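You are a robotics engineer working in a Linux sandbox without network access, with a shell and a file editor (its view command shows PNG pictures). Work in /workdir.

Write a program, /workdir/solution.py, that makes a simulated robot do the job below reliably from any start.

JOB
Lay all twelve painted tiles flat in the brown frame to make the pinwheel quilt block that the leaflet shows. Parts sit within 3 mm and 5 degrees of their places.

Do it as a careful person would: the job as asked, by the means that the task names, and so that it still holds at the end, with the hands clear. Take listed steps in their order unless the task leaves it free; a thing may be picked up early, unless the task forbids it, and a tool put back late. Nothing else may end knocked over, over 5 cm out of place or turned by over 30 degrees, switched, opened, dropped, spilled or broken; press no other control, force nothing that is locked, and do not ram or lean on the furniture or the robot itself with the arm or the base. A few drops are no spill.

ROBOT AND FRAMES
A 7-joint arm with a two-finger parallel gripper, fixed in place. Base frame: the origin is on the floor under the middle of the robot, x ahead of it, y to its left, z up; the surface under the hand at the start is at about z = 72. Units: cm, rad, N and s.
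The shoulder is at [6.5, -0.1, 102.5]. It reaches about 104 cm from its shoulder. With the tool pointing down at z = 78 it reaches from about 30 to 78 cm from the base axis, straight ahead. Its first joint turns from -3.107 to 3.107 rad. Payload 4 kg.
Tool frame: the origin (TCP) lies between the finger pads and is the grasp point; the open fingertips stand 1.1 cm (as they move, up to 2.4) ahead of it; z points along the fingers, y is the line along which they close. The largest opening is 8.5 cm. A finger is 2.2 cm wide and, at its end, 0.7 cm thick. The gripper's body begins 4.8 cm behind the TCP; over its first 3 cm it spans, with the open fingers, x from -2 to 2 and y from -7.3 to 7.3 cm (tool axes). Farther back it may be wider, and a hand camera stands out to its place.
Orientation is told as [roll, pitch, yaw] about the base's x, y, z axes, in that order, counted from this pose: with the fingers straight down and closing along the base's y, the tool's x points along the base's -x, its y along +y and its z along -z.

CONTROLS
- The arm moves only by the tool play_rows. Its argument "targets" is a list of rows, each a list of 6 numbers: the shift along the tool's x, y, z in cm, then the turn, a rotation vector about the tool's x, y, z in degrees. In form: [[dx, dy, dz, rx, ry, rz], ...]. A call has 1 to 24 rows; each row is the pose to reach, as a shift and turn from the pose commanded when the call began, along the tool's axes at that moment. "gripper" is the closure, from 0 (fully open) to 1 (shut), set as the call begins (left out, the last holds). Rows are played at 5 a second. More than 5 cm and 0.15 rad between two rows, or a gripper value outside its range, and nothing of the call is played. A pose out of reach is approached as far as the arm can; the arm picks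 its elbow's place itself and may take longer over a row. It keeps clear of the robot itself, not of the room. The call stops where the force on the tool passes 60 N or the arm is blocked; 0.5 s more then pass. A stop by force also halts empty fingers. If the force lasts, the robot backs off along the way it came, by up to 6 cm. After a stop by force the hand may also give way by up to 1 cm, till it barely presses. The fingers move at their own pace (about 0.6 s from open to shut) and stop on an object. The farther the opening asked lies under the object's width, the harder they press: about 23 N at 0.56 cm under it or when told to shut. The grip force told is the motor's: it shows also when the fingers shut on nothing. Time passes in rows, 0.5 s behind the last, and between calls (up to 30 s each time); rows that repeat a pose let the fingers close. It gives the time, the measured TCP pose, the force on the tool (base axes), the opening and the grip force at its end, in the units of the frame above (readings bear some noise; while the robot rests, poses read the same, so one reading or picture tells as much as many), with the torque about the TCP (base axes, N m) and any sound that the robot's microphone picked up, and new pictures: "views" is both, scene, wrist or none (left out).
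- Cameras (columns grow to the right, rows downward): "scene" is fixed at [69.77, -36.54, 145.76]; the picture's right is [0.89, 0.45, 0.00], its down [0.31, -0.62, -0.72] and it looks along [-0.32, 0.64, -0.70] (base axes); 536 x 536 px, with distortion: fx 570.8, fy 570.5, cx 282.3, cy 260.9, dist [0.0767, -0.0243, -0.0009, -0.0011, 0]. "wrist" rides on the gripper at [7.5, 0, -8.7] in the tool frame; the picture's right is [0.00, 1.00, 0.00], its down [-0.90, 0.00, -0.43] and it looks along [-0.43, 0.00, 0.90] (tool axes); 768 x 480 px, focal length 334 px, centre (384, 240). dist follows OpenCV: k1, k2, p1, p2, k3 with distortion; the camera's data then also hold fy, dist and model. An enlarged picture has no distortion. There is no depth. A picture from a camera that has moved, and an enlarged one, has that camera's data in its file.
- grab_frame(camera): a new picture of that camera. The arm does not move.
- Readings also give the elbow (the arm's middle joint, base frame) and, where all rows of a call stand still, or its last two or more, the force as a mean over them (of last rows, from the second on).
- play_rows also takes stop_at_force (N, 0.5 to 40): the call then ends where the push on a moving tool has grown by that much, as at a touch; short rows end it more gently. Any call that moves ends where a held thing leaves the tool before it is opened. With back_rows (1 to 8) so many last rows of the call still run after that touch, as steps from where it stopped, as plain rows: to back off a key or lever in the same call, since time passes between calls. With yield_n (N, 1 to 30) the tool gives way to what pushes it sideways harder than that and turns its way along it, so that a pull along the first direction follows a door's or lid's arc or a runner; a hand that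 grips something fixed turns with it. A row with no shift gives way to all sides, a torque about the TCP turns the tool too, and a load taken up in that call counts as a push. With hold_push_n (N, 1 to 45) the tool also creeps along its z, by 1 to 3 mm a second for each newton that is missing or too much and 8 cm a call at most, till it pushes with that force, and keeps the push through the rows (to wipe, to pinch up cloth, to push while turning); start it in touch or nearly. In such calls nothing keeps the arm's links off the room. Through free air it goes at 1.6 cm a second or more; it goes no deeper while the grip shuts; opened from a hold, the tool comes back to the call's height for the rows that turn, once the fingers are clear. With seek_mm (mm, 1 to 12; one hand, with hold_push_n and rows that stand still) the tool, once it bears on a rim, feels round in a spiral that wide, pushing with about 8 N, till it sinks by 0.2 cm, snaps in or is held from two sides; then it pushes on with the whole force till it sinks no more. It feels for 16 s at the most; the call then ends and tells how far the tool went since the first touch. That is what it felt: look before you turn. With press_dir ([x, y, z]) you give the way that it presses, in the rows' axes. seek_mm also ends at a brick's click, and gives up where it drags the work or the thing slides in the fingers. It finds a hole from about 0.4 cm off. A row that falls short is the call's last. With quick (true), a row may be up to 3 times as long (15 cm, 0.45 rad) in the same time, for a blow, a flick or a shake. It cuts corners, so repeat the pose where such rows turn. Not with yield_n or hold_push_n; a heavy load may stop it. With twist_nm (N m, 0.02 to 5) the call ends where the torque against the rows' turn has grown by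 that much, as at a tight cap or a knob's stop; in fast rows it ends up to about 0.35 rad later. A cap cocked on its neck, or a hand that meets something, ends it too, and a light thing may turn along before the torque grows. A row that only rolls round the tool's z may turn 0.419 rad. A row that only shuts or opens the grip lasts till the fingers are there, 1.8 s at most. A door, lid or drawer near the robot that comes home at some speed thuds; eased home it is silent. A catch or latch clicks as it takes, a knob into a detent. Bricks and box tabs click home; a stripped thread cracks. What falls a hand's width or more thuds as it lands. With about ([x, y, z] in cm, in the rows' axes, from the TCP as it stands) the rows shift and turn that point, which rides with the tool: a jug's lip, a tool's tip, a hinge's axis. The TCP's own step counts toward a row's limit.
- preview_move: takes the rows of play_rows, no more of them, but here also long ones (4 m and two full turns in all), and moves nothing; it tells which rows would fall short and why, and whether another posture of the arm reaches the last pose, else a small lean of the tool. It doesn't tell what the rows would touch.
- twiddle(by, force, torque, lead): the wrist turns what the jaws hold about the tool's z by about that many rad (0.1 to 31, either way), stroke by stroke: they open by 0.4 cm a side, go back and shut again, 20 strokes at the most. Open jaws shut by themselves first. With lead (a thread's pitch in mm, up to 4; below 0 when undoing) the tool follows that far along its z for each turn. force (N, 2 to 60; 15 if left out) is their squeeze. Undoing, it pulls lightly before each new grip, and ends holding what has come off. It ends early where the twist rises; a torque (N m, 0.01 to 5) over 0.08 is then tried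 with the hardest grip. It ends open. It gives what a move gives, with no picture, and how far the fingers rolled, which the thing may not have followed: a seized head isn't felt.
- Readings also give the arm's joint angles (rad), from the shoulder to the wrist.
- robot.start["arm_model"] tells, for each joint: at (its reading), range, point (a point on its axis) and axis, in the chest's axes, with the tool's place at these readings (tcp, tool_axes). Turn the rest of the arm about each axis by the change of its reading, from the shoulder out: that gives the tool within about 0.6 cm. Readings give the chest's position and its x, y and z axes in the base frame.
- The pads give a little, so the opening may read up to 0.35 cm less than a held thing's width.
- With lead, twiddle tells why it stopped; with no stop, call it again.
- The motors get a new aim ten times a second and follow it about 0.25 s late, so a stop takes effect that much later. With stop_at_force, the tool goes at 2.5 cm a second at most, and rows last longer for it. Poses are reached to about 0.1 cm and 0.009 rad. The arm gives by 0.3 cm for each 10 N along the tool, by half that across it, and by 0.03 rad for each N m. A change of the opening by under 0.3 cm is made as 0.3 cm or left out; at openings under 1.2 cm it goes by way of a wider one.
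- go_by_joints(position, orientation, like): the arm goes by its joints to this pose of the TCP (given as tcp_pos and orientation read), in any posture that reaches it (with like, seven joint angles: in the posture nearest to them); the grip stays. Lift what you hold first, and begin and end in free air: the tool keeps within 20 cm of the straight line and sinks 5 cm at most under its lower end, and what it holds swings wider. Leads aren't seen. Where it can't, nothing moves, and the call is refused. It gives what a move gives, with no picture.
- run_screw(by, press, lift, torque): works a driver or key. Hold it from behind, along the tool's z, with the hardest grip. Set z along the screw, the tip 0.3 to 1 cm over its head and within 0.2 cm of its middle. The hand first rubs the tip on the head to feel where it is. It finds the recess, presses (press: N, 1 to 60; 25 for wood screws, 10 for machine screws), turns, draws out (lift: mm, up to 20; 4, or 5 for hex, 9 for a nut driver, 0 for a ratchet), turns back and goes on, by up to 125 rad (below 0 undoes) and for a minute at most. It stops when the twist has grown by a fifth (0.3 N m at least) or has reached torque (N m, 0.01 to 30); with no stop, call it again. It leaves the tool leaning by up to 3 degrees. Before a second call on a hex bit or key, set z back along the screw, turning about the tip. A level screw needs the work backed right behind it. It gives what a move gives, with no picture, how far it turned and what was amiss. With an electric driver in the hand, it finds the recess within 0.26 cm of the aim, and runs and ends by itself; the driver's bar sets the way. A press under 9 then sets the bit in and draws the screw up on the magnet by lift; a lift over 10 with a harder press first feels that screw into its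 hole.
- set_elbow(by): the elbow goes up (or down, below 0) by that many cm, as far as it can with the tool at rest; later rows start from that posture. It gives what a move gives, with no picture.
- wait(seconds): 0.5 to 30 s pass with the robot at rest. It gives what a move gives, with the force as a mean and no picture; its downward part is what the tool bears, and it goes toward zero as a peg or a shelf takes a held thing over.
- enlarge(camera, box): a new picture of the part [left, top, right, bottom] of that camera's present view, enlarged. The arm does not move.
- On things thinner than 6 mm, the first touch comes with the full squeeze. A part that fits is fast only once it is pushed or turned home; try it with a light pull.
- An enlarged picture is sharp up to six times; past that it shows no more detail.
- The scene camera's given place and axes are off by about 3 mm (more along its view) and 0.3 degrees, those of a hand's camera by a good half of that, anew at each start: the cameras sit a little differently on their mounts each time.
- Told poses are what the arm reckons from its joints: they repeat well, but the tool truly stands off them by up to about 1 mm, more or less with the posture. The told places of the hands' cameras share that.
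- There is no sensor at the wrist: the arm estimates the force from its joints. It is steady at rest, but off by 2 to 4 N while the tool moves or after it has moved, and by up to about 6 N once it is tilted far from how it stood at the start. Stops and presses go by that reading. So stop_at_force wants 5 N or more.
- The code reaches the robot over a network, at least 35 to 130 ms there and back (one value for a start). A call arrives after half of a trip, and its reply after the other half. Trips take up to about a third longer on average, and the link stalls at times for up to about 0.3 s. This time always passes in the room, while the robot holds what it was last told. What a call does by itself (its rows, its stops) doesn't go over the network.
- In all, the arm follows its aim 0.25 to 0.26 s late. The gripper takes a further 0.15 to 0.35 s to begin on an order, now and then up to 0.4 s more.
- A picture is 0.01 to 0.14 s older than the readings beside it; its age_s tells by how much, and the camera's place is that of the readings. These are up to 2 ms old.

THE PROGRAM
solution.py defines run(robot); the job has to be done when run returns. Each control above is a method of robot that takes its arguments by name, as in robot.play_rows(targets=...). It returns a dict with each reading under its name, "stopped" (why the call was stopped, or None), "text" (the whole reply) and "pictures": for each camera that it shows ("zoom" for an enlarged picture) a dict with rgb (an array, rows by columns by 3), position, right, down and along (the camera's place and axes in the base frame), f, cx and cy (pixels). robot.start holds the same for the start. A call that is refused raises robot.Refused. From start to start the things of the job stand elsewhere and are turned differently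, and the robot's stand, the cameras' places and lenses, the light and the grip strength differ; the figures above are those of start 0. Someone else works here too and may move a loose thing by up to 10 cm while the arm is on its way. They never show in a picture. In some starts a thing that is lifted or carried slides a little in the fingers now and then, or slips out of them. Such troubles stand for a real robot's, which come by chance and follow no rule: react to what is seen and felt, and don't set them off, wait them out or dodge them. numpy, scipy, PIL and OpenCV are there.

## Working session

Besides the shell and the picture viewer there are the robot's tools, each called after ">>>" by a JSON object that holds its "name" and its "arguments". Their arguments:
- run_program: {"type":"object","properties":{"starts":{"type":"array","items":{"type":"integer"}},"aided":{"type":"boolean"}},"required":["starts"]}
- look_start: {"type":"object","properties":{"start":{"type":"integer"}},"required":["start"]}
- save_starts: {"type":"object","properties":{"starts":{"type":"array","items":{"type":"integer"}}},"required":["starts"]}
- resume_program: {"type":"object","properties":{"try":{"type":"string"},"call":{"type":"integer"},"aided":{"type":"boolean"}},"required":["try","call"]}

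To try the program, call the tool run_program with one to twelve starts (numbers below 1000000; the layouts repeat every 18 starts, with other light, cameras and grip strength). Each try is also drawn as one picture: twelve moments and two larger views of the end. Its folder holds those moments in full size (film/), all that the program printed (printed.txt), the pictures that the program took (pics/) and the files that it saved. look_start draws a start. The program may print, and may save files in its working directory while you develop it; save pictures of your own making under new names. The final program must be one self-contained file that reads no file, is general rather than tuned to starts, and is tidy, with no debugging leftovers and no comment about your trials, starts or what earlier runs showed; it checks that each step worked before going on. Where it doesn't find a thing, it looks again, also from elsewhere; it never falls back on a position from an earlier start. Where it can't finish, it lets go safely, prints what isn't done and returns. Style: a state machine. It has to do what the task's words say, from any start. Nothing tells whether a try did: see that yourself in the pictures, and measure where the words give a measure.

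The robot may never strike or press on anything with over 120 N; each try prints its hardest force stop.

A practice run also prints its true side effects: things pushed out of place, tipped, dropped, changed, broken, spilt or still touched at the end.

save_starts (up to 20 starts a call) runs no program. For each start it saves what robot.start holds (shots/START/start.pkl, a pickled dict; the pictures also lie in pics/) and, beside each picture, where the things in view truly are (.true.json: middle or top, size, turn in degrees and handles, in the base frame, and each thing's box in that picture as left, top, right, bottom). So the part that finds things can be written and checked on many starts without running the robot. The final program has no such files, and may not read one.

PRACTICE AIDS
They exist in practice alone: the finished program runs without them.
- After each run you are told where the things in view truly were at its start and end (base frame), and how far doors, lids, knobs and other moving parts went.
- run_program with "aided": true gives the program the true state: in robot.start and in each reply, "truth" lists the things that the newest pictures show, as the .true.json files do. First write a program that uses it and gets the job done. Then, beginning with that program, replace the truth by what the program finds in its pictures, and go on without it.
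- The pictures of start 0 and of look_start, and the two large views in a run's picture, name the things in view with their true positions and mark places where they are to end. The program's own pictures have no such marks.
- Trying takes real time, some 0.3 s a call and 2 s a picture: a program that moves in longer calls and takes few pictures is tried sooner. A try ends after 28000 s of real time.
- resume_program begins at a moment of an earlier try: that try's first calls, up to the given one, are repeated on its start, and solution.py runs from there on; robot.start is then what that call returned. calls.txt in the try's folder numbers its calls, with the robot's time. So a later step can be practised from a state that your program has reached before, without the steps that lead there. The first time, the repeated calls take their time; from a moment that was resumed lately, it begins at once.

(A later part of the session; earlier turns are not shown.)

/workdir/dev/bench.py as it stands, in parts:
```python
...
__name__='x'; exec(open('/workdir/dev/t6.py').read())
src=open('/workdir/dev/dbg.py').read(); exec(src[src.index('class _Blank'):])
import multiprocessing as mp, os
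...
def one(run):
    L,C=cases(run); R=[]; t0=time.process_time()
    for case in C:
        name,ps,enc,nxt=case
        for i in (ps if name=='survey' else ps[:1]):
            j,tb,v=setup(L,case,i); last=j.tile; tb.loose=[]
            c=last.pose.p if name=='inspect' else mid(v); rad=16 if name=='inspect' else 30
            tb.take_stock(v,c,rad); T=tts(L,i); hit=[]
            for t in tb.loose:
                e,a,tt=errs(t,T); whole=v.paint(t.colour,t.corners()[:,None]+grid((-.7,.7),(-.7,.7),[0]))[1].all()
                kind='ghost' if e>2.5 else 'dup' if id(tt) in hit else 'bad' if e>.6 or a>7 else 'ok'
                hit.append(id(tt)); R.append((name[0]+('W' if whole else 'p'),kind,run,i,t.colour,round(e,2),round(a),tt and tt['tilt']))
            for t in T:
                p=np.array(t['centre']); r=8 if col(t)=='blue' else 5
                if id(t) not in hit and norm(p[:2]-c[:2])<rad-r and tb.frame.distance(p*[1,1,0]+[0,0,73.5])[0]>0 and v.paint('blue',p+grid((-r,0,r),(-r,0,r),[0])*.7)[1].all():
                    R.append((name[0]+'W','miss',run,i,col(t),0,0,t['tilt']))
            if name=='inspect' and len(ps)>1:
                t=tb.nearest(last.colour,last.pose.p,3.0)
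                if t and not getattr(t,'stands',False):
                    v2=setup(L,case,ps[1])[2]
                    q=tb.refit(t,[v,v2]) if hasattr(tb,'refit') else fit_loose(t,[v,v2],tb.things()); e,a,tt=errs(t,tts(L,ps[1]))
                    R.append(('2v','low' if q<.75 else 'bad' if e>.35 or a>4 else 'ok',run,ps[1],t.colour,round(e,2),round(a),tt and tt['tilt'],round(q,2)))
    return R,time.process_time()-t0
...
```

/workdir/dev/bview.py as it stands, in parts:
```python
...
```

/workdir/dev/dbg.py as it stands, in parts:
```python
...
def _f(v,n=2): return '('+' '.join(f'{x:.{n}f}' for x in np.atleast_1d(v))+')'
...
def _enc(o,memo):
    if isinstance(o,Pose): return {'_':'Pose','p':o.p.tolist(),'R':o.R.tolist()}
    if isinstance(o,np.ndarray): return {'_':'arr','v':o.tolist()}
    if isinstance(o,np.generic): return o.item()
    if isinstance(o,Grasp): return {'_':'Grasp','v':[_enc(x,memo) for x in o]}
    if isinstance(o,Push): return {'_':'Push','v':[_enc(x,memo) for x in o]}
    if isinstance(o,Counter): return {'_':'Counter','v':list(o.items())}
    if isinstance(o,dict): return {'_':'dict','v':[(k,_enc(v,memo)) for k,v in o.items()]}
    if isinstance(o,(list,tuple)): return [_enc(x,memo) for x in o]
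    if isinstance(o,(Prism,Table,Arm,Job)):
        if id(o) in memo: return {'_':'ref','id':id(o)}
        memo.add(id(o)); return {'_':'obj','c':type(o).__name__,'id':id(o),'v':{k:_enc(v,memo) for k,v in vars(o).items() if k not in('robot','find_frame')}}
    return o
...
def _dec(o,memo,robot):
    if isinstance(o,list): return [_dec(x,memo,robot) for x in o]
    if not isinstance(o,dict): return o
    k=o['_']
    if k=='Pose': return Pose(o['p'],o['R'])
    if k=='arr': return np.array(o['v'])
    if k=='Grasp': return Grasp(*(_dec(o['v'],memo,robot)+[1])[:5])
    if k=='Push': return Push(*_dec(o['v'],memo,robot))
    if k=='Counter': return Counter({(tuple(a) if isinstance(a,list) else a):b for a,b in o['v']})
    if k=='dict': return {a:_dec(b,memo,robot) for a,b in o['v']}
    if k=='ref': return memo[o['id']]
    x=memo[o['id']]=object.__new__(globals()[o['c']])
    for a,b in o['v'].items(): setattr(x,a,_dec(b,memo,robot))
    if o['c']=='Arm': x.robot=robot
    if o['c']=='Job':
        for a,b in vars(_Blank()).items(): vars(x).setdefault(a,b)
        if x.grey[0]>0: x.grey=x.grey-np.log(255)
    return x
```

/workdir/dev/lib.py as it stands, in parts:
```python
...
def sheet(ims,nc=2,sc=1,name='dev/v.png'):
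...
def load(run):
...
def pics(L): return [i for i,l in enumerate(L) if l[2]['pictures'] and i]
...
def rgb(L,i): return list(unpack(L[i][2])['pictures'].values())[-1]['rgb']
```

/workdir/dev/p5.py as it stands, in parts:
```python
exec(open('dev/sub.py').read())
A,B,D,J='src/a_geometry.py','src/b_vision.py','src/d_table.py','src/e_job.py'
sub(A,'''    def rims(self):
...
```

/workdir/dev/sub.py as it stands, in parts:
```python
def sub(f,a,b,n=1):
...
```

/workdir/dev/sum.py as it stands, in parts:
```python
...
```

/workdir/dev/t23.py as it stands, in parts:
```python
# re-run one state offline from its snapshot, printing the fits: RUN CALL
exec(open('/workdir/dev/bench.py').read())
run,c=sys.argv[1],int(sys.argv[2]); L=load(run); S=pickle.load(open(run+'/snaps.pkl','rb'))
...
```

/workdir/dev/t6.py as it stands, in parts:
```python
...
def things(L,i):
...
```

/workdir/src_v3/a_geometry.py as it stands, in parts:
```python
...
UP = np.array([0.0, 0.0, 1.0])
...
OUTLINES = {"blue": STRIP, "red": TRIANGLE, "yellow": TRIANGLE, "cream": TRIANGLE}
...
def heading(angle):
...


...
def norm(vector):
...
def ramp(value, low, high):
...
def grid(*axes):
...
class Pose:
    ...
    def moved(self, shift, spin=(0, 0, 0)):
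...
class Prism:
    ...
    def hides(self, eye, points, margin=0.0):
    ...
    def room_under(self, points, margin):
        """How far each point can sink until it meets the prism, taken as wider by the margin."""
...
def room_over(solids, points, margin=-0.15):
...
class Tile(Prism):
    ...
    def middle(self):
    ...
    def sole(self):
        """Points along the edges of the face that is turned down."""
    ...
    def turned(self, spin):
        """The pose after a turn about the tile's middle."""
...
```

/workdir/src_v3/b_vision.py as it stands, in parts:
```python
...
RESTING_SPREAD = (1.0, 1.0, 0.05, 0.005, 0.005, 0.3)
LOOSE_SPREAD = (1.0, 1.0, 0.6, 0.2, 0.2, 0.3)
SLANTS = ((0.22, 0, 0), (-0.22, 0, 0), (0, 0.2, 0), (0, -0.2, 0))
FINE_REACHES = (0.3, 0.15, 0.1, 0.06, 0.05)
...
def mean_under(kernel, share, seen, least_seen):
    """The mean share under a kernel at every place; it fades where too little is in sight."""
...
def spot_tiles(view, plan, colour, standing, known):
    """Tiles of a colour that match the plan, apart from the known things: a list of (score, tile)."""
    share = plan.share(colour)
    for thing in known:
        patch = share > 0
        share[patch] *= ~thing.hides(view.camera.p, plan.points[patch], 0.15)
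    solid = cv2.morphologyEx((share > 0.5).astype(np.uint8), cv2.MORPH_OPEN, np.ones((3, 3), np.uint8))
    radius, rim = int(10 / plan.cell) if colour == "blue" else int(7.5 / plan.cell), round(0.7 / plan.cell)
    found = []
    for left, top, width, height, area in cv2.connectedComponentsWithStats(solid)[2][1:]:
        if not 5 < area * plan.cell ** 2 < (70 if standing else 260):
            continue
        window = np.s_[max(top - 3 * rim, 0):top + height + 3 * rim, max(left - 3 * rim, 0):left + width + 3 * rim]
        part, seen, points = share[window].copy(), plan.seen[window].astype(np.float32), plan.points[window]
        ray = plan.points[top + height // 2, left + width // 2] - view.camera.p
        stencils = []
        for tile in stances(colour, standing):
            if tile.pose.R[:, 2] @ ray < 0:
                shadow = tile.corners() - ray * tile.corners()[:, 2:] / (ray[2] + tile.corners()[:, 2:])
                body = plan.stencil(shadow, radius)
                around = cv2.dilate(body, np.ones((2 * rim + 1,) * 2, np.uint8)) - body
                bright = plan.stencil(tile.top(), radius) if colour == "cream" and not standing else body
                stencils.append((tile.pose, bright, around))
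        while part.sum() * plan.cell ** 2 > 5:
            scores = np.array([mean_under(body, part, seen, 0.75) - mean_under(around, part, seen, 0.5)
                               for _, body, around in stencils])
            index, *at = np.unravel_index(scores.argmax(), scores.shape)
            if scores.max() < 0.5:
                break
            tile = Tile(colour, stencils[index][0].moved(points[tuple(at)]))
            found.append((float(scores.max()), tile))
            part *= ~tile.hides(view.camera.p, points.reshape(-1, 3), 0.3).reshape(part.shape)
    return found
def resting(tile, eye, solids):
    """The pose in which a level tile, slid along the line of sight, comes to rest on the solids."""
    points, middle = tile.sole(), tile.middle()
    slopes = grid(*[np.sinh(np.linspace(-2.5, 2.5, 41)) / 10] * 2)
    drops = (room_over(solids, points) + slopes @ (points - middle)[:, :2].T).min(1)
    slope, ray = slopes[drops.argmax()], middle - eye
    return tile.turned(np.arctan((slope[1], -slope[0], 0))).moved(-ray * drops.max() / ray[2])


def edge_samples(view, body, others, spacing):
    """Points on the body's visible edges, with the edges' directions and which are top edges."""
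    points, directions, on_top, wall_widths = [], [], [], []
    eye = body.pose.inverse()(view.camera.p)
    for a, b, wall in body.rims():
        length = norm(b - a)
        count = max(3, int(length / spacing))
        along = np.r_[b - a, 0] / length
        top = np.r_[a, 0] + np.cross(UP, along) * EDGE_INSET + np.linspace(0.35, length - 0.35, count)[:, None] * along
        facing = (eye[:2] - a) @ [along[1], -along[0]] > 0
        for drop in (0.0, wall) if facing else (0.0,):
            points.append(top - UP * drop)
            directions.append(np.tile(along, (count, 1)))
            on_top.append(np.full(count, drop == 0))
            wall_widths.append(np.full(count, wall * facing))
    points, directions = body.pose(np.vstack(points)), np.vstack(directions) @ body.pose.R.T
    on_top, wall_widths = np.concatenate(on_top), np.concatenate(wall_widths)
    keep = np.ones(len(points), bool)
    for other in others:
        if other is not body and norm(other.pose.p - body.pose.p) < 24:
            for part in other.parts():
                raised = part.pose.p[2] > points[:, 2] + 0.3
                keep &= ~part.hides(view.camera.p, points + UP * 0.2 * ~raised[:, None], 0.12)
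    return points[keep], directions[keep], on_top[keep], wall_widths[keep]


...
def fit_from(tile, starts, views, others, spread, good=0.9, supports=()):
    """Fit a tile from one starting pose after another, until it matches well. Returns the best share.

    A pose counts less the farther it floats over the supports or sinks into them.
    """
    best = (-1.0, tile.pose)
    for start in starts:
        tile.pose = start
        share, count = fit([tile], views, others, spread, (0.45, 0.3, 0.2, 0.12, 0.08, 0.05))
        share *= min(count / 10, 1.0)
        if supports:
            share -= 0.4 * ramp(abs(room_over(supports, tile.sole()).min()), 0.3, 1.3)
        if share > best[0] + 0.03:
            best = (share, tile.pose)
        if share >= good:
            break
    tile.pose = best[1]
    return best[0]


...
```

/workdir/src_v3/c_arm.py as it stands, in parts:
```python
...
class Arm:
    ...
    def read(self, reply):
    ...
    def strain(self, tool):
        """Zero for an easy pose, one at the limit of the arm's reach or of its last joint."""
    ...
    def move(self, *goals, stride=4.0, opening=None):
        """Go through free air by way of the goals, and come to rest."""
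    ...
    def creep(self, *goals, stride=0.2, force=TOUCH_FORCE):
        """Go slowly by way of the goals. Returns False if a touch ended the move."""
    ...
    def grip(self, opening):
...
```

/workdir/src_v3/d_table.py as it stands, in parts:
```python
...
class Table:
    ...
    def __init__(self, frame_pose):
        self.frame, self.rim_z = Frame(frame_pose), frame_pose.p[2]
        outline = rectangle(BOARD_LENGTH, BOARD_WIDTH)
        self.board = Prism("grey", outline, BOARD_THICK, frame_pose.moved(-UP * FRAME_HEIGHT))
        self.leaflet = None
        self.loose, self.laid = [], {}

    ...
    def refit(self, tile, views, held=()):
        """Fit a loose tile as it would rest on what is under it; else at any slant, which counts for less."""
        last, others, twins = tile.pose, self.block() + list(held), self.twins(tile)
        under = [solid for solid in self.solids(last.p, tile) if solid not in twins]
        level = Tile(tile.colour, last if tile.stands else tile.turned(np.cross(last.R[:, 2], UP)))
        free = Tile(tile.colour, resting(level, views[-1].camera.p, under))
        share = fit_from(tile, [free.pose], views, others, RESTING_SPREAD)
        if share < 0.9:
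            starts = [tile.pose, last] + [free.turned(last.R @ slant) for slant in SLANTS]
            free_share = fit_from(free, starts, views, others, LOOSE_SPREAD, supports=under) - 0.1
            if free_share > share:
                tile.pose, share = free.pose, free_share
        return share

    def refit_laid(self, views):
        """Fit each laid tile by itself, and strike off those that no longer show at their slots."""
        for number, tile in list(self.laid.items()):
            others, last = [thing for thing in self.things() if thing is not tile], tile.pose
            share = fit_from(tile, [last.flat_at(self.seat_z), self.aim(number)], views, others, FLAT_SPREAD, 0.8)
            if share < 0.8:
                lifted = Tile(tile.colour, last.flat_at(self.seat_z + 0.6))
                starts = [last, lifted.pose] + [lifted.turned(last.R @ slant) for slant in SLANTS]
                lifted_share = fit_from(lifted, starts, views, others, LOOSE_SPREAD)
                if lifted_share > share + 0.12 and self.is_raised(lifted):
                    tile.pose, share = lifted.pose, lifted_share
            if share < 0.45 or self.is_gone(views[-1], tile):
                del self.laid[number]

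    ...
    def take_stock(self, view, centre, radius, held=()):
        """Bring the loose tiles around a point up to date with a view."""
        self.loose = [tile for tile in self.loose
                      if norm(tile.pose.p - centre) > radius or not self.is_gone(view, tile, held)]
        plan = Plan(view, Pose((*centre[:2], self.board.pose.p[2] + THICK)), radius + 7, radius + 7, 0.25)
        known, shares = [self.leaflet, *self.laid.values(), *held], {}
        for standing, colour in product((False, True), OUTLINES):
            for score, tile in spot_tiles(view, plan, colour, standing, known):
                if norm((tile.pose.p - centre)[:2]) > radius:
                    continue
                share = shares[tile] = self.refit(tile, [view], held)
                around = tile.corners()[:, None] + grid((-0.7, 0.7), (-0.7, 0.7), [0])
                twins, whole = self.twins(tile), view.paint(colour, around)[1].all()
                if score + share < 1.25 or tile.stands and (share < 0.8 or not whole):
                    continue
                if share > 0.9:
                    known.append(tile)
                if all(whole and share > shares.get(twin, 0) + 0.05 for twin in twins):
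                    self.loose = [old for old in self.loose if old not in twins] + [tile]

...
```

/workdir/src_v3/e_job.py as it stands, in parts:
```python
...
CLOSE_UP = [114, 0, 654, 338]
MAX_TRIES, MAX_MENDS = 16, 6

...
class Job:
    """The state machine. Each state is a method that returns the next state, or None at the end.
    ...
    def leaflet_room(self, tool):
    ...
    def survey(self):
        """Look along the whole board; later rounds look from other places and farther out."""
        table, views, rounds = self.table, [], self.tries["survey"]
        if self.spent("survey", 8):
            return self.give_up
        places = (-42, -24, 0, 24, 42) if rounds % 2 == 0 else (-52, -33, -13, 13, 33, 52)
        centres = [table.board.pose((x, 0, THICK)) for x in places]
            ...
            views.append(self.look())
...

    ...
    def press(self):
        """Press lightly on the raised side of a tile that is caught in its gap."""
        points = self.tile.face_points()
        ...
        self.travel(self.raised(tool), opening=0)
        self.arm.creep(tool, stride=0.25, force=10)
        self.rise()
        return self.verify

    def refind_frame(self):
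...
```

View /workdir/dev/v.png

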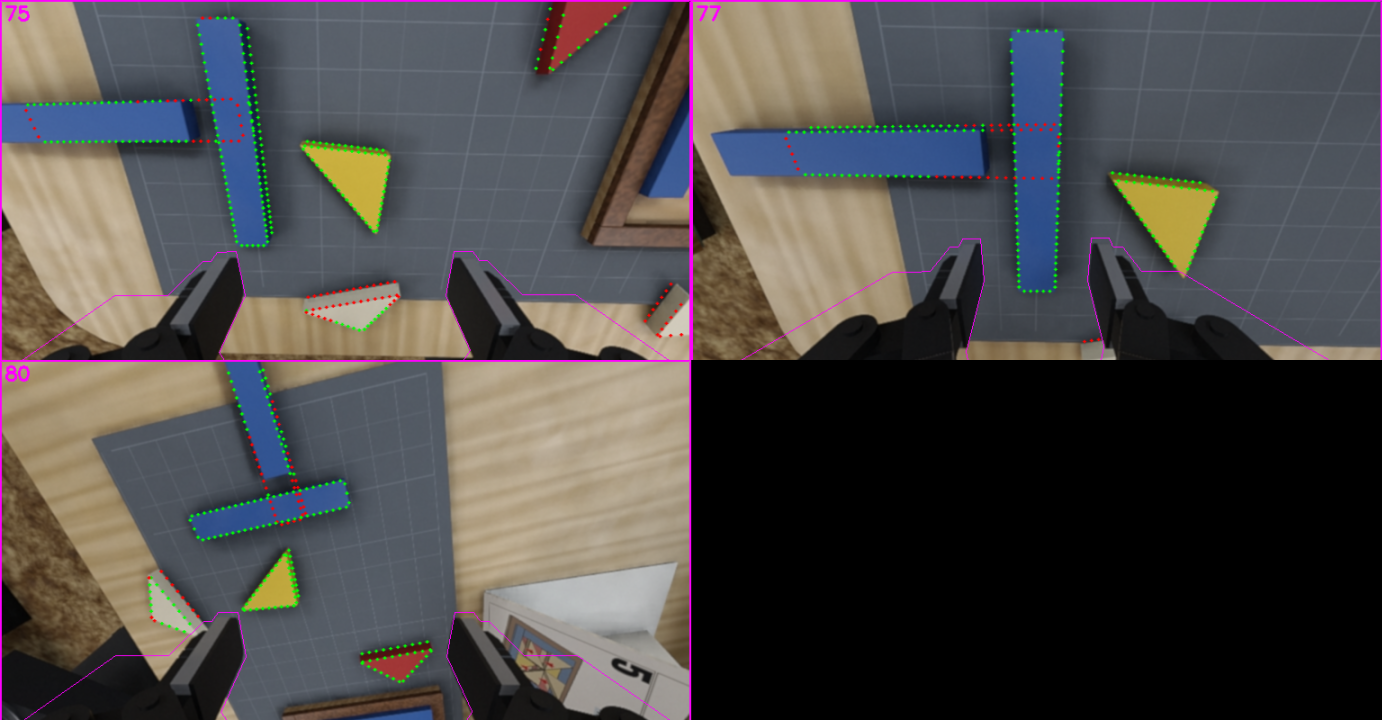

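```bash
cd /workdir && cat > dev/p6.py <<'E'
exec(open('dev/sub.py').read())
A,B,D,J='src/a_geometry.py','src/b_vision.py','src/d_table.py','src/e_job.py'
sub(B,'''    found = []
    for left, top, width, height, area in cv2.connectedComponentsWithStats(solid)[2][1:]:
''','''    _, labels, boxes, _ = cv2.connectedComponentsWithStats(solid)
    found = []
    for label, (left, top, width, height, area) in enumerate(boxes[1:], 1):
''')
sub(B,'''        part, seen, points = share[window].copy(), plan.seen[window].astype(np.float32), plan.points[window]
''','''        part = share[window] * np.isin(labels[window], (0, label))
        seen, points = plan.seen[window].astype(np.float32), plan.points[window]
''')
sub(B,'''        for drop in (0.0, wall) if facing else (0.0,):
            points.append(top - UP * drop)
            directions.append(np.tile(along, (count, 1)))
            on_top.append(np.full(count, drop == 0))
''','''        upper = [(0.0, 1)] if eye[2] > 1.0 else [(0.0, -1)] * facing
        for drop, sense in upper + [(wall, 1)] * facing:
            points.append(top - UP * drop)
            directions.append(np.tile(along * sense, (count, 1)))
            on_top.append(np.full(count, drop == 0 and sense > 0))
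''')
sub(B,"facing = (eye[:2] - a) @ [along[1], -along[0]] > 0","facing = bool((eye[:2] - a) @ [along[1], -along[0]] > 0)")
sub(B,"SLANTS = ((0.22, 0, 0), (-0.22, 0, 0), (0, 0.2, 0), (0, -0.2, 0))","SLANTS = np.array([(0.22, 0, 0), (-0.22, 0, 0), (0, 0.2, 0), (0, -0.2, 0), (0.6, 0, 0), (-0.6, 0, 0)])")
sub(B,"A pose counts less the farther it floats over the supports or sinks into them.","With supports, a pose counts less the farther it is from touching one of them.")
sub(B,"            share -= 0.4 * ramp(abs(room_over(supports, tile.sole()).min()), 0.3, 1.3)",
"            sole = tile.sole()\n            share -= 0.4 * ramp(min(abs(solid.room_under(sole, 0.1).min()) for solid in supports), 0.3, 1.3)")
s=open(D).read(); a=s.index('        free = Tile(tile.colour, resting('); b=s.index('            free_share = ')
s=s[:a]+'''        fixed = [solid for solid in under if solid not in self.loose]
        rests = [resting(level, views[-1].camera.p, solids) for solids in (fixed, under)]
        share = fit_from(tile, rests[:1 + (rests[1].p[2] > rests[0].p[2])], views, others, RESTING_SPREAD)
        if share < 0.9:
            free = Tile(tile.colour, rests[0])
            starts = [tile.pose, last] + [free.turned(last.R @ slant).moved(UP * norm(slant)) for slant in SLANTS]
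'''+s[b:]
open(D,'w').write(s)
sub(D,"shares.get(twin, 0) + 0.05","shares.get(twin, 0.75) + 0.05")
sub(D,"self.loose, self.laid = [], {}","self.loose, self.laid, self.felt_flat = [], {}, set()")
sub(D,"            if share < 0.8:\n                lifted","            if share < (0.6 if tile in self.felt_flat else 0.8):\n                lifted")
sub(D,"for slant in SLANTS]\n                lifted_share","for slant in SLANTS[:4]]\n                lifted_share")
sub(J,'''        self.arm.creep(tool, stride=0.25, force=10)
''','''        self.arm.creep(tool, stride=0.25, force=10)
        if self.arm.pose.p[2] < tool.p[2] + 0.12:
            self.table.felt_flat.add(self.tile)
''')
sub(J,"that is caught in its gap.","that is caught in its gap, and feel whether it is flat.")
sub('dev/dbg.py',"    if isinstance(o,(list,tuple)): return","    if isinstance(o,set): return None\n    if isinstance(o,(list,tuple)): return")
sub('dev/dbg.py',"    if o['c']=='Arm':","    if o['c']=='Table': x.felt_flat=set()\n    if o['c']=='Arm':")
sub('dev/bench.py',"for i in (ps if name=='survey' else ps[:1]):","for i in (ps if name in('survey','topple') else ps[:1]):")
E
python3 dev/p6.py && sed -n '/def refit(self/,/return share/p' src/d_table.py && time OMP_NUM_THREADS=1 python3 dev/bench.py 2v,iW,rW,sW,tW 'runs/017*' 'runs/015_start[126]' 'runs/018_start2' 'runs/018_start11'
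```

```text
    def refit(self, tile, views, held=()):
        """Fit a loose tile as it would rest on what is under it; else at any slant, which counts for less."""
        last, others, twins = tile.pose, self.block() + list(held), self.twins(tile)
        under = [solid for solid in self.solids(last.p, tile) if solid not in twins]
        level = Tile(tile.colour, last if tile.stands else tile.turned(np.cross(last.R[:, 2], UP)))
        fixed = [solid for solid in under if solid not in self.loose]
        rests = [resting(level, views[-1].camera.p, solids) for solids in (fixed, under)]
        share = fit_from(tile, rests[:1 + (rests[1].p[2] > rests[0].p[2])], views, others, RESTING_SPREAD)
        if share < 0.9:
            free = Tile(tile.colour, rests[0])
            starts = [tile.pose, last] + [free.turned(last.R @ slant).moved(UP * norm(slant)) for slant in SLANTS]
            free_share = fit_from(free, starts, views, others, LOOSE_SPREAD, supports=under) - 0.1
            if free_share > share:
                tile.pose, share = free.pose, free_share
        return share
[(('2v', 'low'), 12), (('2v', 'ok'), 87), (('iW', 'miss'), 1), (('iW', 'ok'), 110), (('ip', 'bad'), 16), (('ip', 'ghost'), 3), (('ip', 'ok'), 71), (('rW', 'ghost'), 1), (('rW', 'ok'), 28), (('rp', 'ok'), 4), (('sW', 'bad'), 3), (('sW', 'dup'), 2), (('sW', 'ok'), 251), (('sp', 'bad'), 7), (('sp', 'dup'), 1), (('sp', 'ghost'), 14), (('sp', 'ok'), 46), (('tW', 'bad'), 3), (('tW', 'ok'), 35), (('tp', 'ok'), 10)] cpu 401
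sW bad 015_1:130 y 0.65 1 0 | sW dup 015_1:130 c 0.05 0 0 | 2v low 015_1:148 b 0.41 43 90 0.54 | 2v low 015_1:154 b 0.18 55 90 0.5 | 2v low 015_1:164 b 0.47 55 90 0.45 | 2v low 015_1:172 b 0.15 56 90 0.48 | 2v low 015_1:176 b 0.44 55 90 0.45 | 2v low 015_1:180 b 0.88 76 90 0.44 | 2v low 015_1:198 b 0.4 43 90 0.54 | 2v low 015_1:208 b 0.65 90 90 0.49 | 2v low 015_1:228 b 0.28 79 90 0.43 | 2v low 015_1:234 b 1.2 87 90 0.59 | sW bad 015_6:26 c 0.61 7 0 | 2v low 015_6:54 b 6.0 0 0 0.59 | sW dup 017_1:2 c 0.05 0 0 | tW bad 017_1:44 b 0.22 27 141 | 2v low 017_1:48 b 0.13 1 141 0.75 | tW bad 017_1:76 b 0.3 45 133 | iW miss 017_1:78 b 0 0 133 | tW bad 017_1:89 b 0.61 49 131 | sW bad 017_1:108 b 1.09 4 90 | rW ghost 018_11:373 c 3.58 22 23
real	3m26.134s
user	6m41.207s
sys	0m0.601s
```

```bash
cd /workdir && sed -i 's/MAX_TRIES, MAX_MENDS = 16, 6/MAX_TRIES, MAX_MENDS = 24, 6/; s/self.spent("survey", 8)/self.spent("survey", 12)/' src/e_job.py && sed -n '/^\[3[4-8][0-9]\]/p' runs/018_start11/trace.txt | cut -c1-190 | head -20; python3 dev/bview.py 018_11:373 017_1:78; python3 dev/t23.py runs/018_start2 73 | grep -A1 "^77"; python3 dev/bview.py 018_11:373 017_1:78
```

```text
[343] pick>carry w 4.24 f 21.1
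[349] align>set_aside q(0.65 0.93) hold(0.00 0.00 0.00)(0.0 0.0 0.0) at (-0.18 -0.00 3.20) -0.9d t5.1 gaps(0.29 0.25 0.21 -0.18 0.04 0.07 -0.02 0.12 0.22)
[350] set_aside>verify 
[357] verify>judge q(1.00 1.00 0.90 0.94 0.82 0.92 1.00 1.00 1.00 0.80 1.00 1.00 1.00) laid [0, 1, 2, 3, 4, 5, 6, 7, 8, 9, 10] strays []
[361] choose>inspect slot 11 cream (35.5 -29.3 74.0) cost 0.07
[361] inspect>pick q1.00 err(0.00 0.01 0.00) dyaw 0.6 tilt 0/0 cost 0.00 rp(0 0) swing 1.6
[365] pick>carry w 4.16 f 18.7
[369] carry STOPPED [46.08 -9.75 79.85] 2.53 0.1
[370] recover>verify c
[374] verify>judge q(1.00 1.00 0.76 0.86 0.85 0.84 0.93 1.00 0.95 1.00 0.90 1.00 1.00 1.00 0.02 0.26) laid [0, 1, 2, 3, 4, 5, 6, 7, 8, 9, 10] strays [('cream', '(44.7 -11.8 75.4)', 18)]
[378] choose>inspect slot 11 cream (44.7 -11.8 75.4) cost 0.80
[378] inspect>pick q0.94 err(0.03 -0.32 -0.13) dyaw -2.5 tilt 21/23 cost 0.70 rp(0 0) swing -1.3
[382] pick>carry w 4.16 f 18.5
[386] carry>set_aside 
[386] set_aside>verify 
77
    blue 2 [12.1 59.8 73.9] -> [12.1 59.8 73.9] tilt 0 q 1.00 err 0.17
```

View /workdir/dev/v.png

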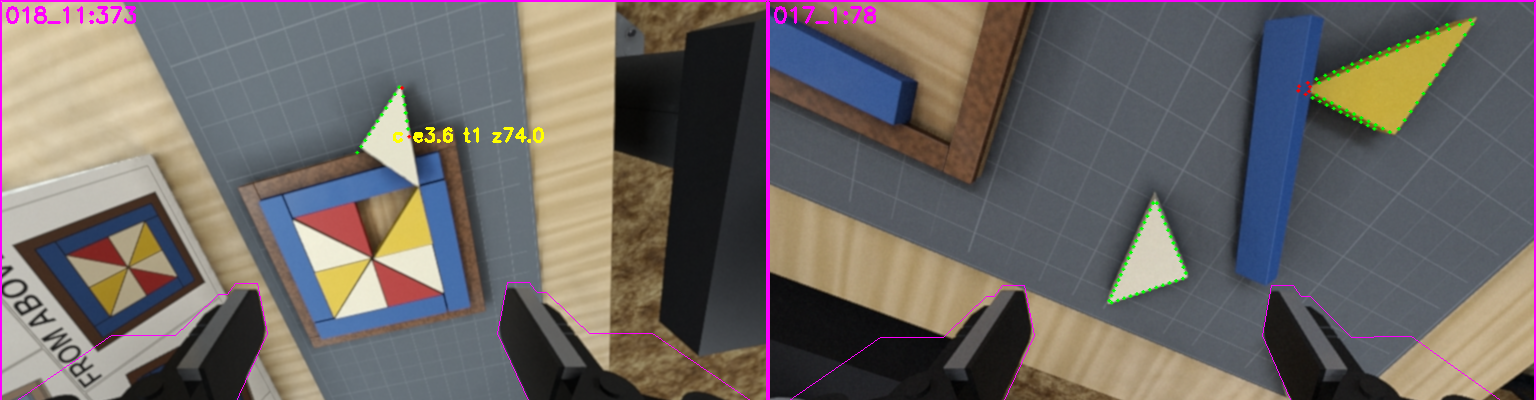

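```bash
cd /workdir && cat > dev/p7.py <<'E'
exec(open('dev/sub.py').read())
A,B,D,J='src/a_geometry.py','src/b_vision.py','src/d_table.py','src/e_job.py'
sub(B,'''    share = plan.share(colour)
    for thing in known:
        patch = share > 0
        share[patch] *= ~thing.hides(view.camera.p, plan.points[patch], 0.15)
''','''    share, open_to_view = plan.share(colour), plan.seen.copy()
    for thing in known:
        patch = share > 0
        open_to_view[patch] &= ~thing.hides(view.camera.p, plan.points[patch], 0.15)
    share *= open_to_view
''')
sub(B,"seen, points = plan.seen[window].astype","seen, points = open_to_view[window].astype")
sub(B,"mean_under(body, part, seen, 0.75) -","mean_under(body, part, seen, 0.65) -")
s=open(B).read(); a=s.index('    points, middle = tile.sole(), tile.middle()'); b=s.index('def edge_samples(')
s=s[:a]+'''    slopes, ray = grid(*[np.sinh(np.linspace(-2.5, 2.5, 41)) / 10] * 2), tile.middle() - eye
    for _ in range(2):
        points = tile.sole()
        drops = (room_over(solids, points) + slopes @ (points - tile.middle())[:, :2].T).min(1)
        tile = Tile(tile.colour, tile.pose.moved(-ray * drops.max() / ray[2]))
    along_x, along_y = np.arctan(slopes[drops.argmax()])
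    return tile.turned((along_y, -along_x, 0))


'''+s[b:]
open(B,'w').write(s)
sub(D,'''        known, shares = [self.leaflet, *self.laid.values(), *held], {}
        for standing, colour in product((False, True), OUTLINES):
            for score''','''        shares = {}
        for standing, colour in product((False, True), OUTLINES):
            known = [tile for tile, share in shares.items() if share > 0.9] + [self.leaflet, *held]
            known += [tile for tile in self.laid.values() if tile.colour == colour]
            for score''')
sub(D,'''                if share > 0.9:
                    known.append(tile)
''','')
E
python3 dev/p7.py; cat > dev/x_chaos.py <<'E'
import zlib
_carry=Job.carry
def carry(j):
    nx=_carry(j)
    if not hasattr(j,'rng'): j.rng=np.random.default_rng(zlib.crc32(j.arm.robot.start['pictures']['wrist']['rgb'].tobytes())+SEED)
    r=j.rng
    if nx==j.align and j.tries['chaos',j.number]<1 and r.random()<RATE:
        j.tries['chaos',j.number]+=1
        a=j.arm.aim; d=heading(r.uniform(0,6.3))*r.choice([.6,2,4,7]); sp=r.uniform(-1,1)*r.choice([.05,.5])
        g=a.moved(d,UP*sp)
        if j.arm.strain(g)<1 and j.leaflet_room(g)>1:
            j.arm.move(g); j.arm.grip(j.tile.width+1.5); print('[0] DROP%d'%j.number,_f(d,1),round(sp,2))
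            return j.recover
    return nx
Job.carry=carry
SEED,RATE=0,.45
E
dev/mk.sh dev/x_chaos.py
```

```text
1722 solution.py
```

>>> {"name": "run_program", "arguments": {"starts": [0,15,16,9], "aided": true}}

```text
start 0: the program ran to its end; ended at 798 s after 508 calls; force stops 0; side effects: none; picture: runs/019_start0/film.png
truly, at the start (base frame, cm): border strip middle [8.7, 63.4, 73.3], turned 46.0 degrees; red triangle tile middle [29.3, 57.2, 73.3], turned -35.0 degrees; cream triangle tile middle [38.6, 11.3, 72.9], turned 158.0 degrees; border strip middle [59.2, 14.4, 73.3], turned 43.0 degrees; yellow triangle tile middle [58.6, 26.8, 73.3], turned 50.0 degrees; cream triangle tile middle [11.9, 53.4, 73.3], turned -125.0 degrees; border strip middle [59.1, 2.8, 73.3], turned -162.0 degrees; red triangle tile middle [53.7, 34.1, 73.3], turned 69.0 degrees; cream triangle tile middle [17.5, 46.1, 73.3], turned -122.0 degrees; border strip middle [1.2, 65.4, 73.3], turned 38.0 degrees; yellow triangle tile middle [19.1, 63.4, 73.3], turned 145.0 degrees; cream triangle tile middle [42.2, 24.6, 73.3], turned -136.0 degrees; block frame middle [36.1, 41.0, 73.3], turned -45.0 degrees; quilt project board middle [34.6, 39.6, 72.3], turned -45.0 degrees
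truly, at the end (base frame, cm): border strip middle [30.0, 36.8, 74.1], turned 135.0 degrees; red triangle tile middle [40.3, 40.9, 74.1], turned 45.0 degrees; cream triangle tile middle [40.3, 41.1, 74.1], turned -135.0 degrees; border strip middle [31.8, 47.0, 74.1], turned 45.0 degrees; yellow triangle tile middle [35.9, 36.7, 74.1], turned -45.0 degrees; cream triangle tile middle [31.7, 40.9, 74.1], turned 45.0 degrees; border strip middle [40.3, 35.0, 74.1], turned -135.0 degrees; red triangle tile middle [31.7, 41.1, 74.1], turned -135.0 degrees; cream triangle tile middle [35.9, 36.9, 74.1], turned 135.0 degrees; border strip middle [42.0, 45.3, 74.1], turned 135.0 degrees; yellow triangle tile middle [36.1, 45.4, 74.1], turned 135.0 degrees; cream triangle tile middle [36.0, 45.3, 74.1], turned -45.0 degrees; block frame middle [36.1, 41.0, 73.3], turned -45.0 degrees; quilt project board middle [34.6, 39.6, 72.3], turned -45.0 degrees; quilt block leaflet middle [58.3, 57.3, 85.3], turned -39.0 degrees
cpu 131 {'play_rows': 1189, 'grab_frame': 164}
All twelve tiles lie in their places.

start 15: the program ran to its end; ended at 975 s after 652 calls; force stops 0; side effects: none; picture: runs/019_start15/film.png
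truly, at the start (base frame, cm): border strip middle [59.1, 44.9, 73.3], turned 90.0 degrees; red triangle tile middle [56.1, 19.7, 73.3], turned -80.0 degrees; cream triangle tile middle [46.5, -14.0, 73.3], turned 166.0 degrees; border strip middle [55.7, -35.9, 73.3], turned 26.0 degrees; yellow triangle tile middle [48.4, -25.0, 73.3], turned 123.0 degrees; cream triangle tile middle [33.2, 30.0, 73.4], turned 2.0 degrees; border strip middle [39.7, -39.4, 73.3], turned 146.0 degrees; red triangle tile middle [55.8, -13.9, 73.3], turned -60.0 degrees; cream triangle tile middle [33.2, 19.4, 73.3], turned 81.0 degrees; border strip middle [39.5, 38.6, 73.3], turned -179.0 degrees; yellow triangle tile middle [52.8, 32.4, 73.3], turned 94.0 degrees; cream triangle tile middle [32.8, -24.7, 73.3], turned 176.0 degrees; block frame middle [49.5, 3.5, 73.3], turned -90.0 degrees; quilt project board middle [47.5, 3.5, 72.3], turned -90.0 degrees; quilt block leaflet middle [75.6, 3.7, 85.3], turned -86.0 degrees
truly, at the end (base frame, cm): border strip middle [48.3, -3.8, 74.1], turned 0.0 degrees; red triangle tile middle [46.6, 6.6, 74.1], turned 180.0 degrees; cream triangle tile middle [46.5, 0.4, 74.1], turned 90.0 degrees; border strip middle [50.8, 10.7, 74.1], turned 0.0 degrees; yellow triangle tile middle [46.4, 0.4, 74.1], turned 0.0 degrees; cream triangle tile middle [52.5, 6.6, 74.1], turned -90.0 degrees; border strip middle [42.2, 4.7, 74.1], turned -90.0 degrees; red triangle tile middle [52.4, 0.5, 74.1], turned 0.0 degrees; cream triangle tile middle [52.6, 0.5, 74.1], turned 180.0 degrees; border strip middle [56.8, 2.2, 74.1], turned -90.0 degrees; yellow triangle tile middle [52.6, 6.4, 74.1], turned 91.0 degrees; cream triangle tile middle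 [46.5, 6.6, 74.1], turned 0.0 degrees; block frame middle [49.5, 3.5, 73.3], turned -90.0 degrees; quilt project board middle [47.5, 3.5, 72.3], turned -90.0 degrees; quilt block leaflet middle [75.6, 3.7, 85.3], turned -86.0 degrees
cpu 166 {'play_rows': 1383, 'grab_frame': 183}
All twelve tiles lie in their places.

start 16: the program ran to its end; ended at 1232 s after 839 calls; force stops 0; side effects: none; picture: runs/019_start16/film.png
truly, at the start (base frame, cm): border strip middle [20.6, 58.2, 73.3], turned 94.0 degrees; red triangle tile middle [36.5, 62.2, 73.3], turned 84.0 degrees; cream triangle tile middle [49.2, 21.7, 73.3], turned 45.0 degrees; border strip middle [66.3, 14.4, 73.3], turned 43.0 degrees; yellow triangle tile middle [65.6, 26.8, 73.3], turned 50.0 degrees; cream triangle tile middle [13.0, 47.1, 73.3], turned -168.0 degrees; border strip middle [71.1, 11.0, 73.3], turned 46.0 degrees; red triangle tile middle [55.1, 31.3, 73.3], turned 108.0 degrees; cream triangle tile middle [29.5, 50.7, 73.3], turned 15.0 degrees; border strip middle [6.0, 61.0, 73.3], turned -133.0 degrees; yellow triangle tile middle [27.7, 68.6, 73.3], turned -146.0 degrees; cream triangle tile middle [51.8, 12.5, 73.3], turned 150.0 degrees; quilt project board middle [41.7, 39.6, 72.3], turned -45.0 degrees; block frame middle [43.1, 41.0, 73.3], turned -45.0 degrees
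truly, at the end (base frame, cm): border strip middle [37.2, 36.8, 74.1], turned 135.0 degrees; red triangle tile middle [38.9, 41.2, 74.1], turned -135.0 degrees; cream triangle tile middle [43.2, 45.4, 74.1], turned -45.0 degrees; border strip middle [47.4, 35.2, 74.1], turned 45.0 degrees; yellow triangle tile middle [43.5, 45.1, 74.1], turned 135.0 degrees; cream triangle tile middle [39.0, 41.0, 74.1], turned 45.0 degrees; border strip middle [38.9, 47.0, 74.1], turned 45.0 degrees; red triangle tile middle [47.4, 41.0, 74.1], turned 45.0 degrees; cream triangle tile middle [47.7, 41.0, 74.1], turned -135.0 degrees; border strip middle [49.1, 45.4, 74.1], turned -45.0 degrees; yellow triangle tile middle [43.1, 36.8, 74.1], turned -46.0 degrees; cream triangle tile middle [43.3, 36.8, 74.1], turned 135.0 degrees; block frame middle [43.2, 41.1, 73.3], turned -45.0 degrees; quilt project board middle [41.7, 39.6, 72.3], turned -45.0 degrees; quilt block leaflet middle [60.8, 61.2, 85.3], turned -48.0 degrees
cpu 174 {'play_rows': 1898, 'grab_frame': 264}
All twelve tiles lie in their places.

start 9: the program ran to its end; ended at 788 s after 566 calls; force stops 0; side effects: none; picture: runs/019_start9/film.png
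truly, at the start (base frame, cm): border strip middle [17.2, 60.1, 73.3], turned -139.0 degrees; red triangle tile middle [42.7, 56.0, 73.3], turned 175.0 degrees; cream triangle tile middle [41.4, 18.1, 73.2], turned -90.0 degrees; border strip middle [69.8, 10.8, 73.3], turned 43.0 degrees; yellow triangle tile middle [69.7, 21.5, 73.3], turned 4.0 degrees; cream triangle tile middle [13.6, 44.4, 73.0], turned -149.0 degrees; border strip middle [75.7, 2.5, 73.2], turned 9.0 degrees; red triangle tile middle [64.4, 31.9, 73.3], turned 89.0 degrees; cream triangle tile middle [23.3, 39.4, 73.3], turned -142.0 degrees; border strip middle [20.4, 73.1, 73.3], turned -38.0 degrees; yellow triangle tile middle [27.1, 58.5, 73.3], turned 105.0 degrees; cream triangle tile middle [61.1, 11.9, 73.3], turned -105.0 degrees; block frame middle [46.7, 37.5, 73.3], turned -45.0 degrees; quilt project board middle [45.2, 36.1, 72.3], turned -45.0 degrees
truly, at the end (base frame, cm): border strip middle [52.7, 41.7, 74.1], turned 135.0 degrees; red triangle tile middle [50.7, 37.5, 74.1], turned 45.0 degrees; cream triangle tile middle [42.3, 37.4, 74.1], turned 45.0 degrees; border strip middle [42.3, 43.5, 74.1], turned 45.0 degrees; yellow triangle tile middle [46.8, 41.8, 74.1], turned 135.0 degrees; cream triangle tile middle [50.9, 37.6, 74.1], turned -135.0 degrees; border strip middle [51.0, 31.5, 74.1], turned 45.0 degrees; red triangle tile middle [42.3, 37.7, 74.1], turned -135.0 degrees; cream triangle tile middle [46.5, 41.8, 74.1], turned -45.0 degrees; border strip middle [40.7, 33.2, 74.1], turned -45.0 degrees; yellow triangle tile middle [46.5, 33.2, 74.1], turned -45.0 degrees; cream triangle tile middle [46.7, 33.2, 74.1], turned 135.0 degrees; block frame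 middle [46.6, 37.5, 73.3], turned -45.0 degrees; quilt project board middle [45.2, 36.1, 72.3], turned -45.0 degrees; quilt block leaflet middle [72.4, 50.6, 85.3], turned -42.0 degrees
cpu 113 {'play_rows': 1255, 'grab_frame': 189}
All twelve tiles lie in their places.
```

```bash
cd /workdir && sed -i 's/\[:900\]/[:1500]/' dev/sum.py && python3 dev/sum.py runs/019_* | sed 's/recover>verify/R/g; s/[0-9]*:judge>nudge [0-9]*:nudge>verify/N/g; s/[0-9]*:carry>recover //g; s/[0-9]*:set_aside>verify//g; s/0:DROP/\n   DROP/g'; cat > dev/t20.py <<'E'
__name__='x'; exec(open('/workdir/dev/t6.py').read())
L=load('runs/019_start15'); P=pics(L); last=None
for i in P:
    x=[(t['name'][:3],t['tilt']) for t in things(L,i) if t['tilt']>45 and 'leaf' not in t['name']]
    if x!=last and x: print(i,x,end=' '); last=x
print([t for t in things(L,P[-1]) if 'yellow' in t['name']])
L2=load('runs/019_start16')
sheet([rgb(L,P[-1]),rgb(L2,pics(L2)[-1])],2,.9)
E
python3 dev/t20.py
```

```text
019_start0 n 12 worst 0.20 | 
   DROP0 40:R 56:carry>set_aside  
   DROP1 100:R 116:carry>set_aside  
   DROP3 182:R 198:carry>set_aside  
   DROP8 330:R 338:inspect>shove 342:shove>verify N 
   DROP9 374:R 390:carry>set_aside  
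   DROP11 457:R N N N N
019_start15 n 12 worst 0.20 | 
   DROP0 40:R 56:carry>set_aside  
   DROP1 100:R N N N N N N 182:carry>set_aside  
   DROP3 248:R 264:carry>set_aside  
   DROP4 308:R 316:inspect>shove 322:shove>verify 340:carry>set_aside  
   DROP5 384:R N N N 
   DROP7 459:R 467:choose>topple 467:topple>verify 482:choose>topple 482:topple>verify 497:choose>topple 497:topple>verify 512:choose>topple 512:topple>choose 515:choose>survey 515:survey>verify 531:choose>topple 531:topple>verify 
   DROP10 623:R
019_start16 n 12 worst 0.30 | 
   DROP1 62:R 78:carry>set_aside  
   DROP2 122:R N N 
   DROP4 185:R 201:carry>set_aside  234:inspect>choose 
   DROP8 320:R N 
   DROP9 351:R 359:choose>topple 359:topple>choose 371:align 373:recover>carry 376:align>set_aside 377:set_aside 379:recover>carry 381:carry>set_aside  413:align>set_aside [418]touch  433:carry>set_aside [437]touch  N [490]touch 489:insert>align [497]touch 496:insert>align [504]touch 503:insert>align [511]touch 510:insert>align [518]touch 517:insert>set_aside  N N 
   DROP10 566:R 584:carry>set_aside  
   DROP11 628:R 636:inspect>choose 643:inspect>choose 650:inspect>choose 657:inspect>choose 664:inspect>shove 668:shove>pick [670]touch 669:pick>choose 672:inspect>choose 679:inspect>shove 683:shove>pick [685]touch 684:pick>choose 687:inspect>shove 691:shove>pick [693]touch 692:pick>choose 695:inspect>choose 710:carry>set_aside  N N N N N N 811:judge>pre
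019_start9 n 12 worst 0.18 | 
   DROP2 84:R 116:choose>topple 116:topple>verify 
   DROP3 142:R 158:carry>set_aside  
   DROP5 224:R N 
   DROP6 254:R 262:choose>topple 262:topple>verify 277:choose>topple 277:topple>choose [303]touch 302:insert>align [310]touch 309:insert>align [317]touch 316:insert>align 320:align>set_aside  340:carry>set_aside  
   DROP8 407:R 423:carry>set_aside  
   DROP10 489:R 505:carry>set_aside  560:judge>press 560:press>verify
462 [('yel', 90)] 541 [('yel', 180)] 560 [('yel', 179)] 565 [('yel', 180)] [{'name': 'yellow triangle tile', 'centre': [46.4, 0.4, 74.1], 'size': [5.9, 5.9, 1.4], 'yaw': 0.0, 'tilt': 180, 'foot_top_z': [73.4, 74.8]}, {'name': 'yellow triangle tile', 'centre': [52.6, 6.4, 74.1], 'size': [5.9, 5.9, 1.4], 'yaw': 91.0, 'tilt': 0, 'foot_top_z': [73.4, 74.8]}]
```

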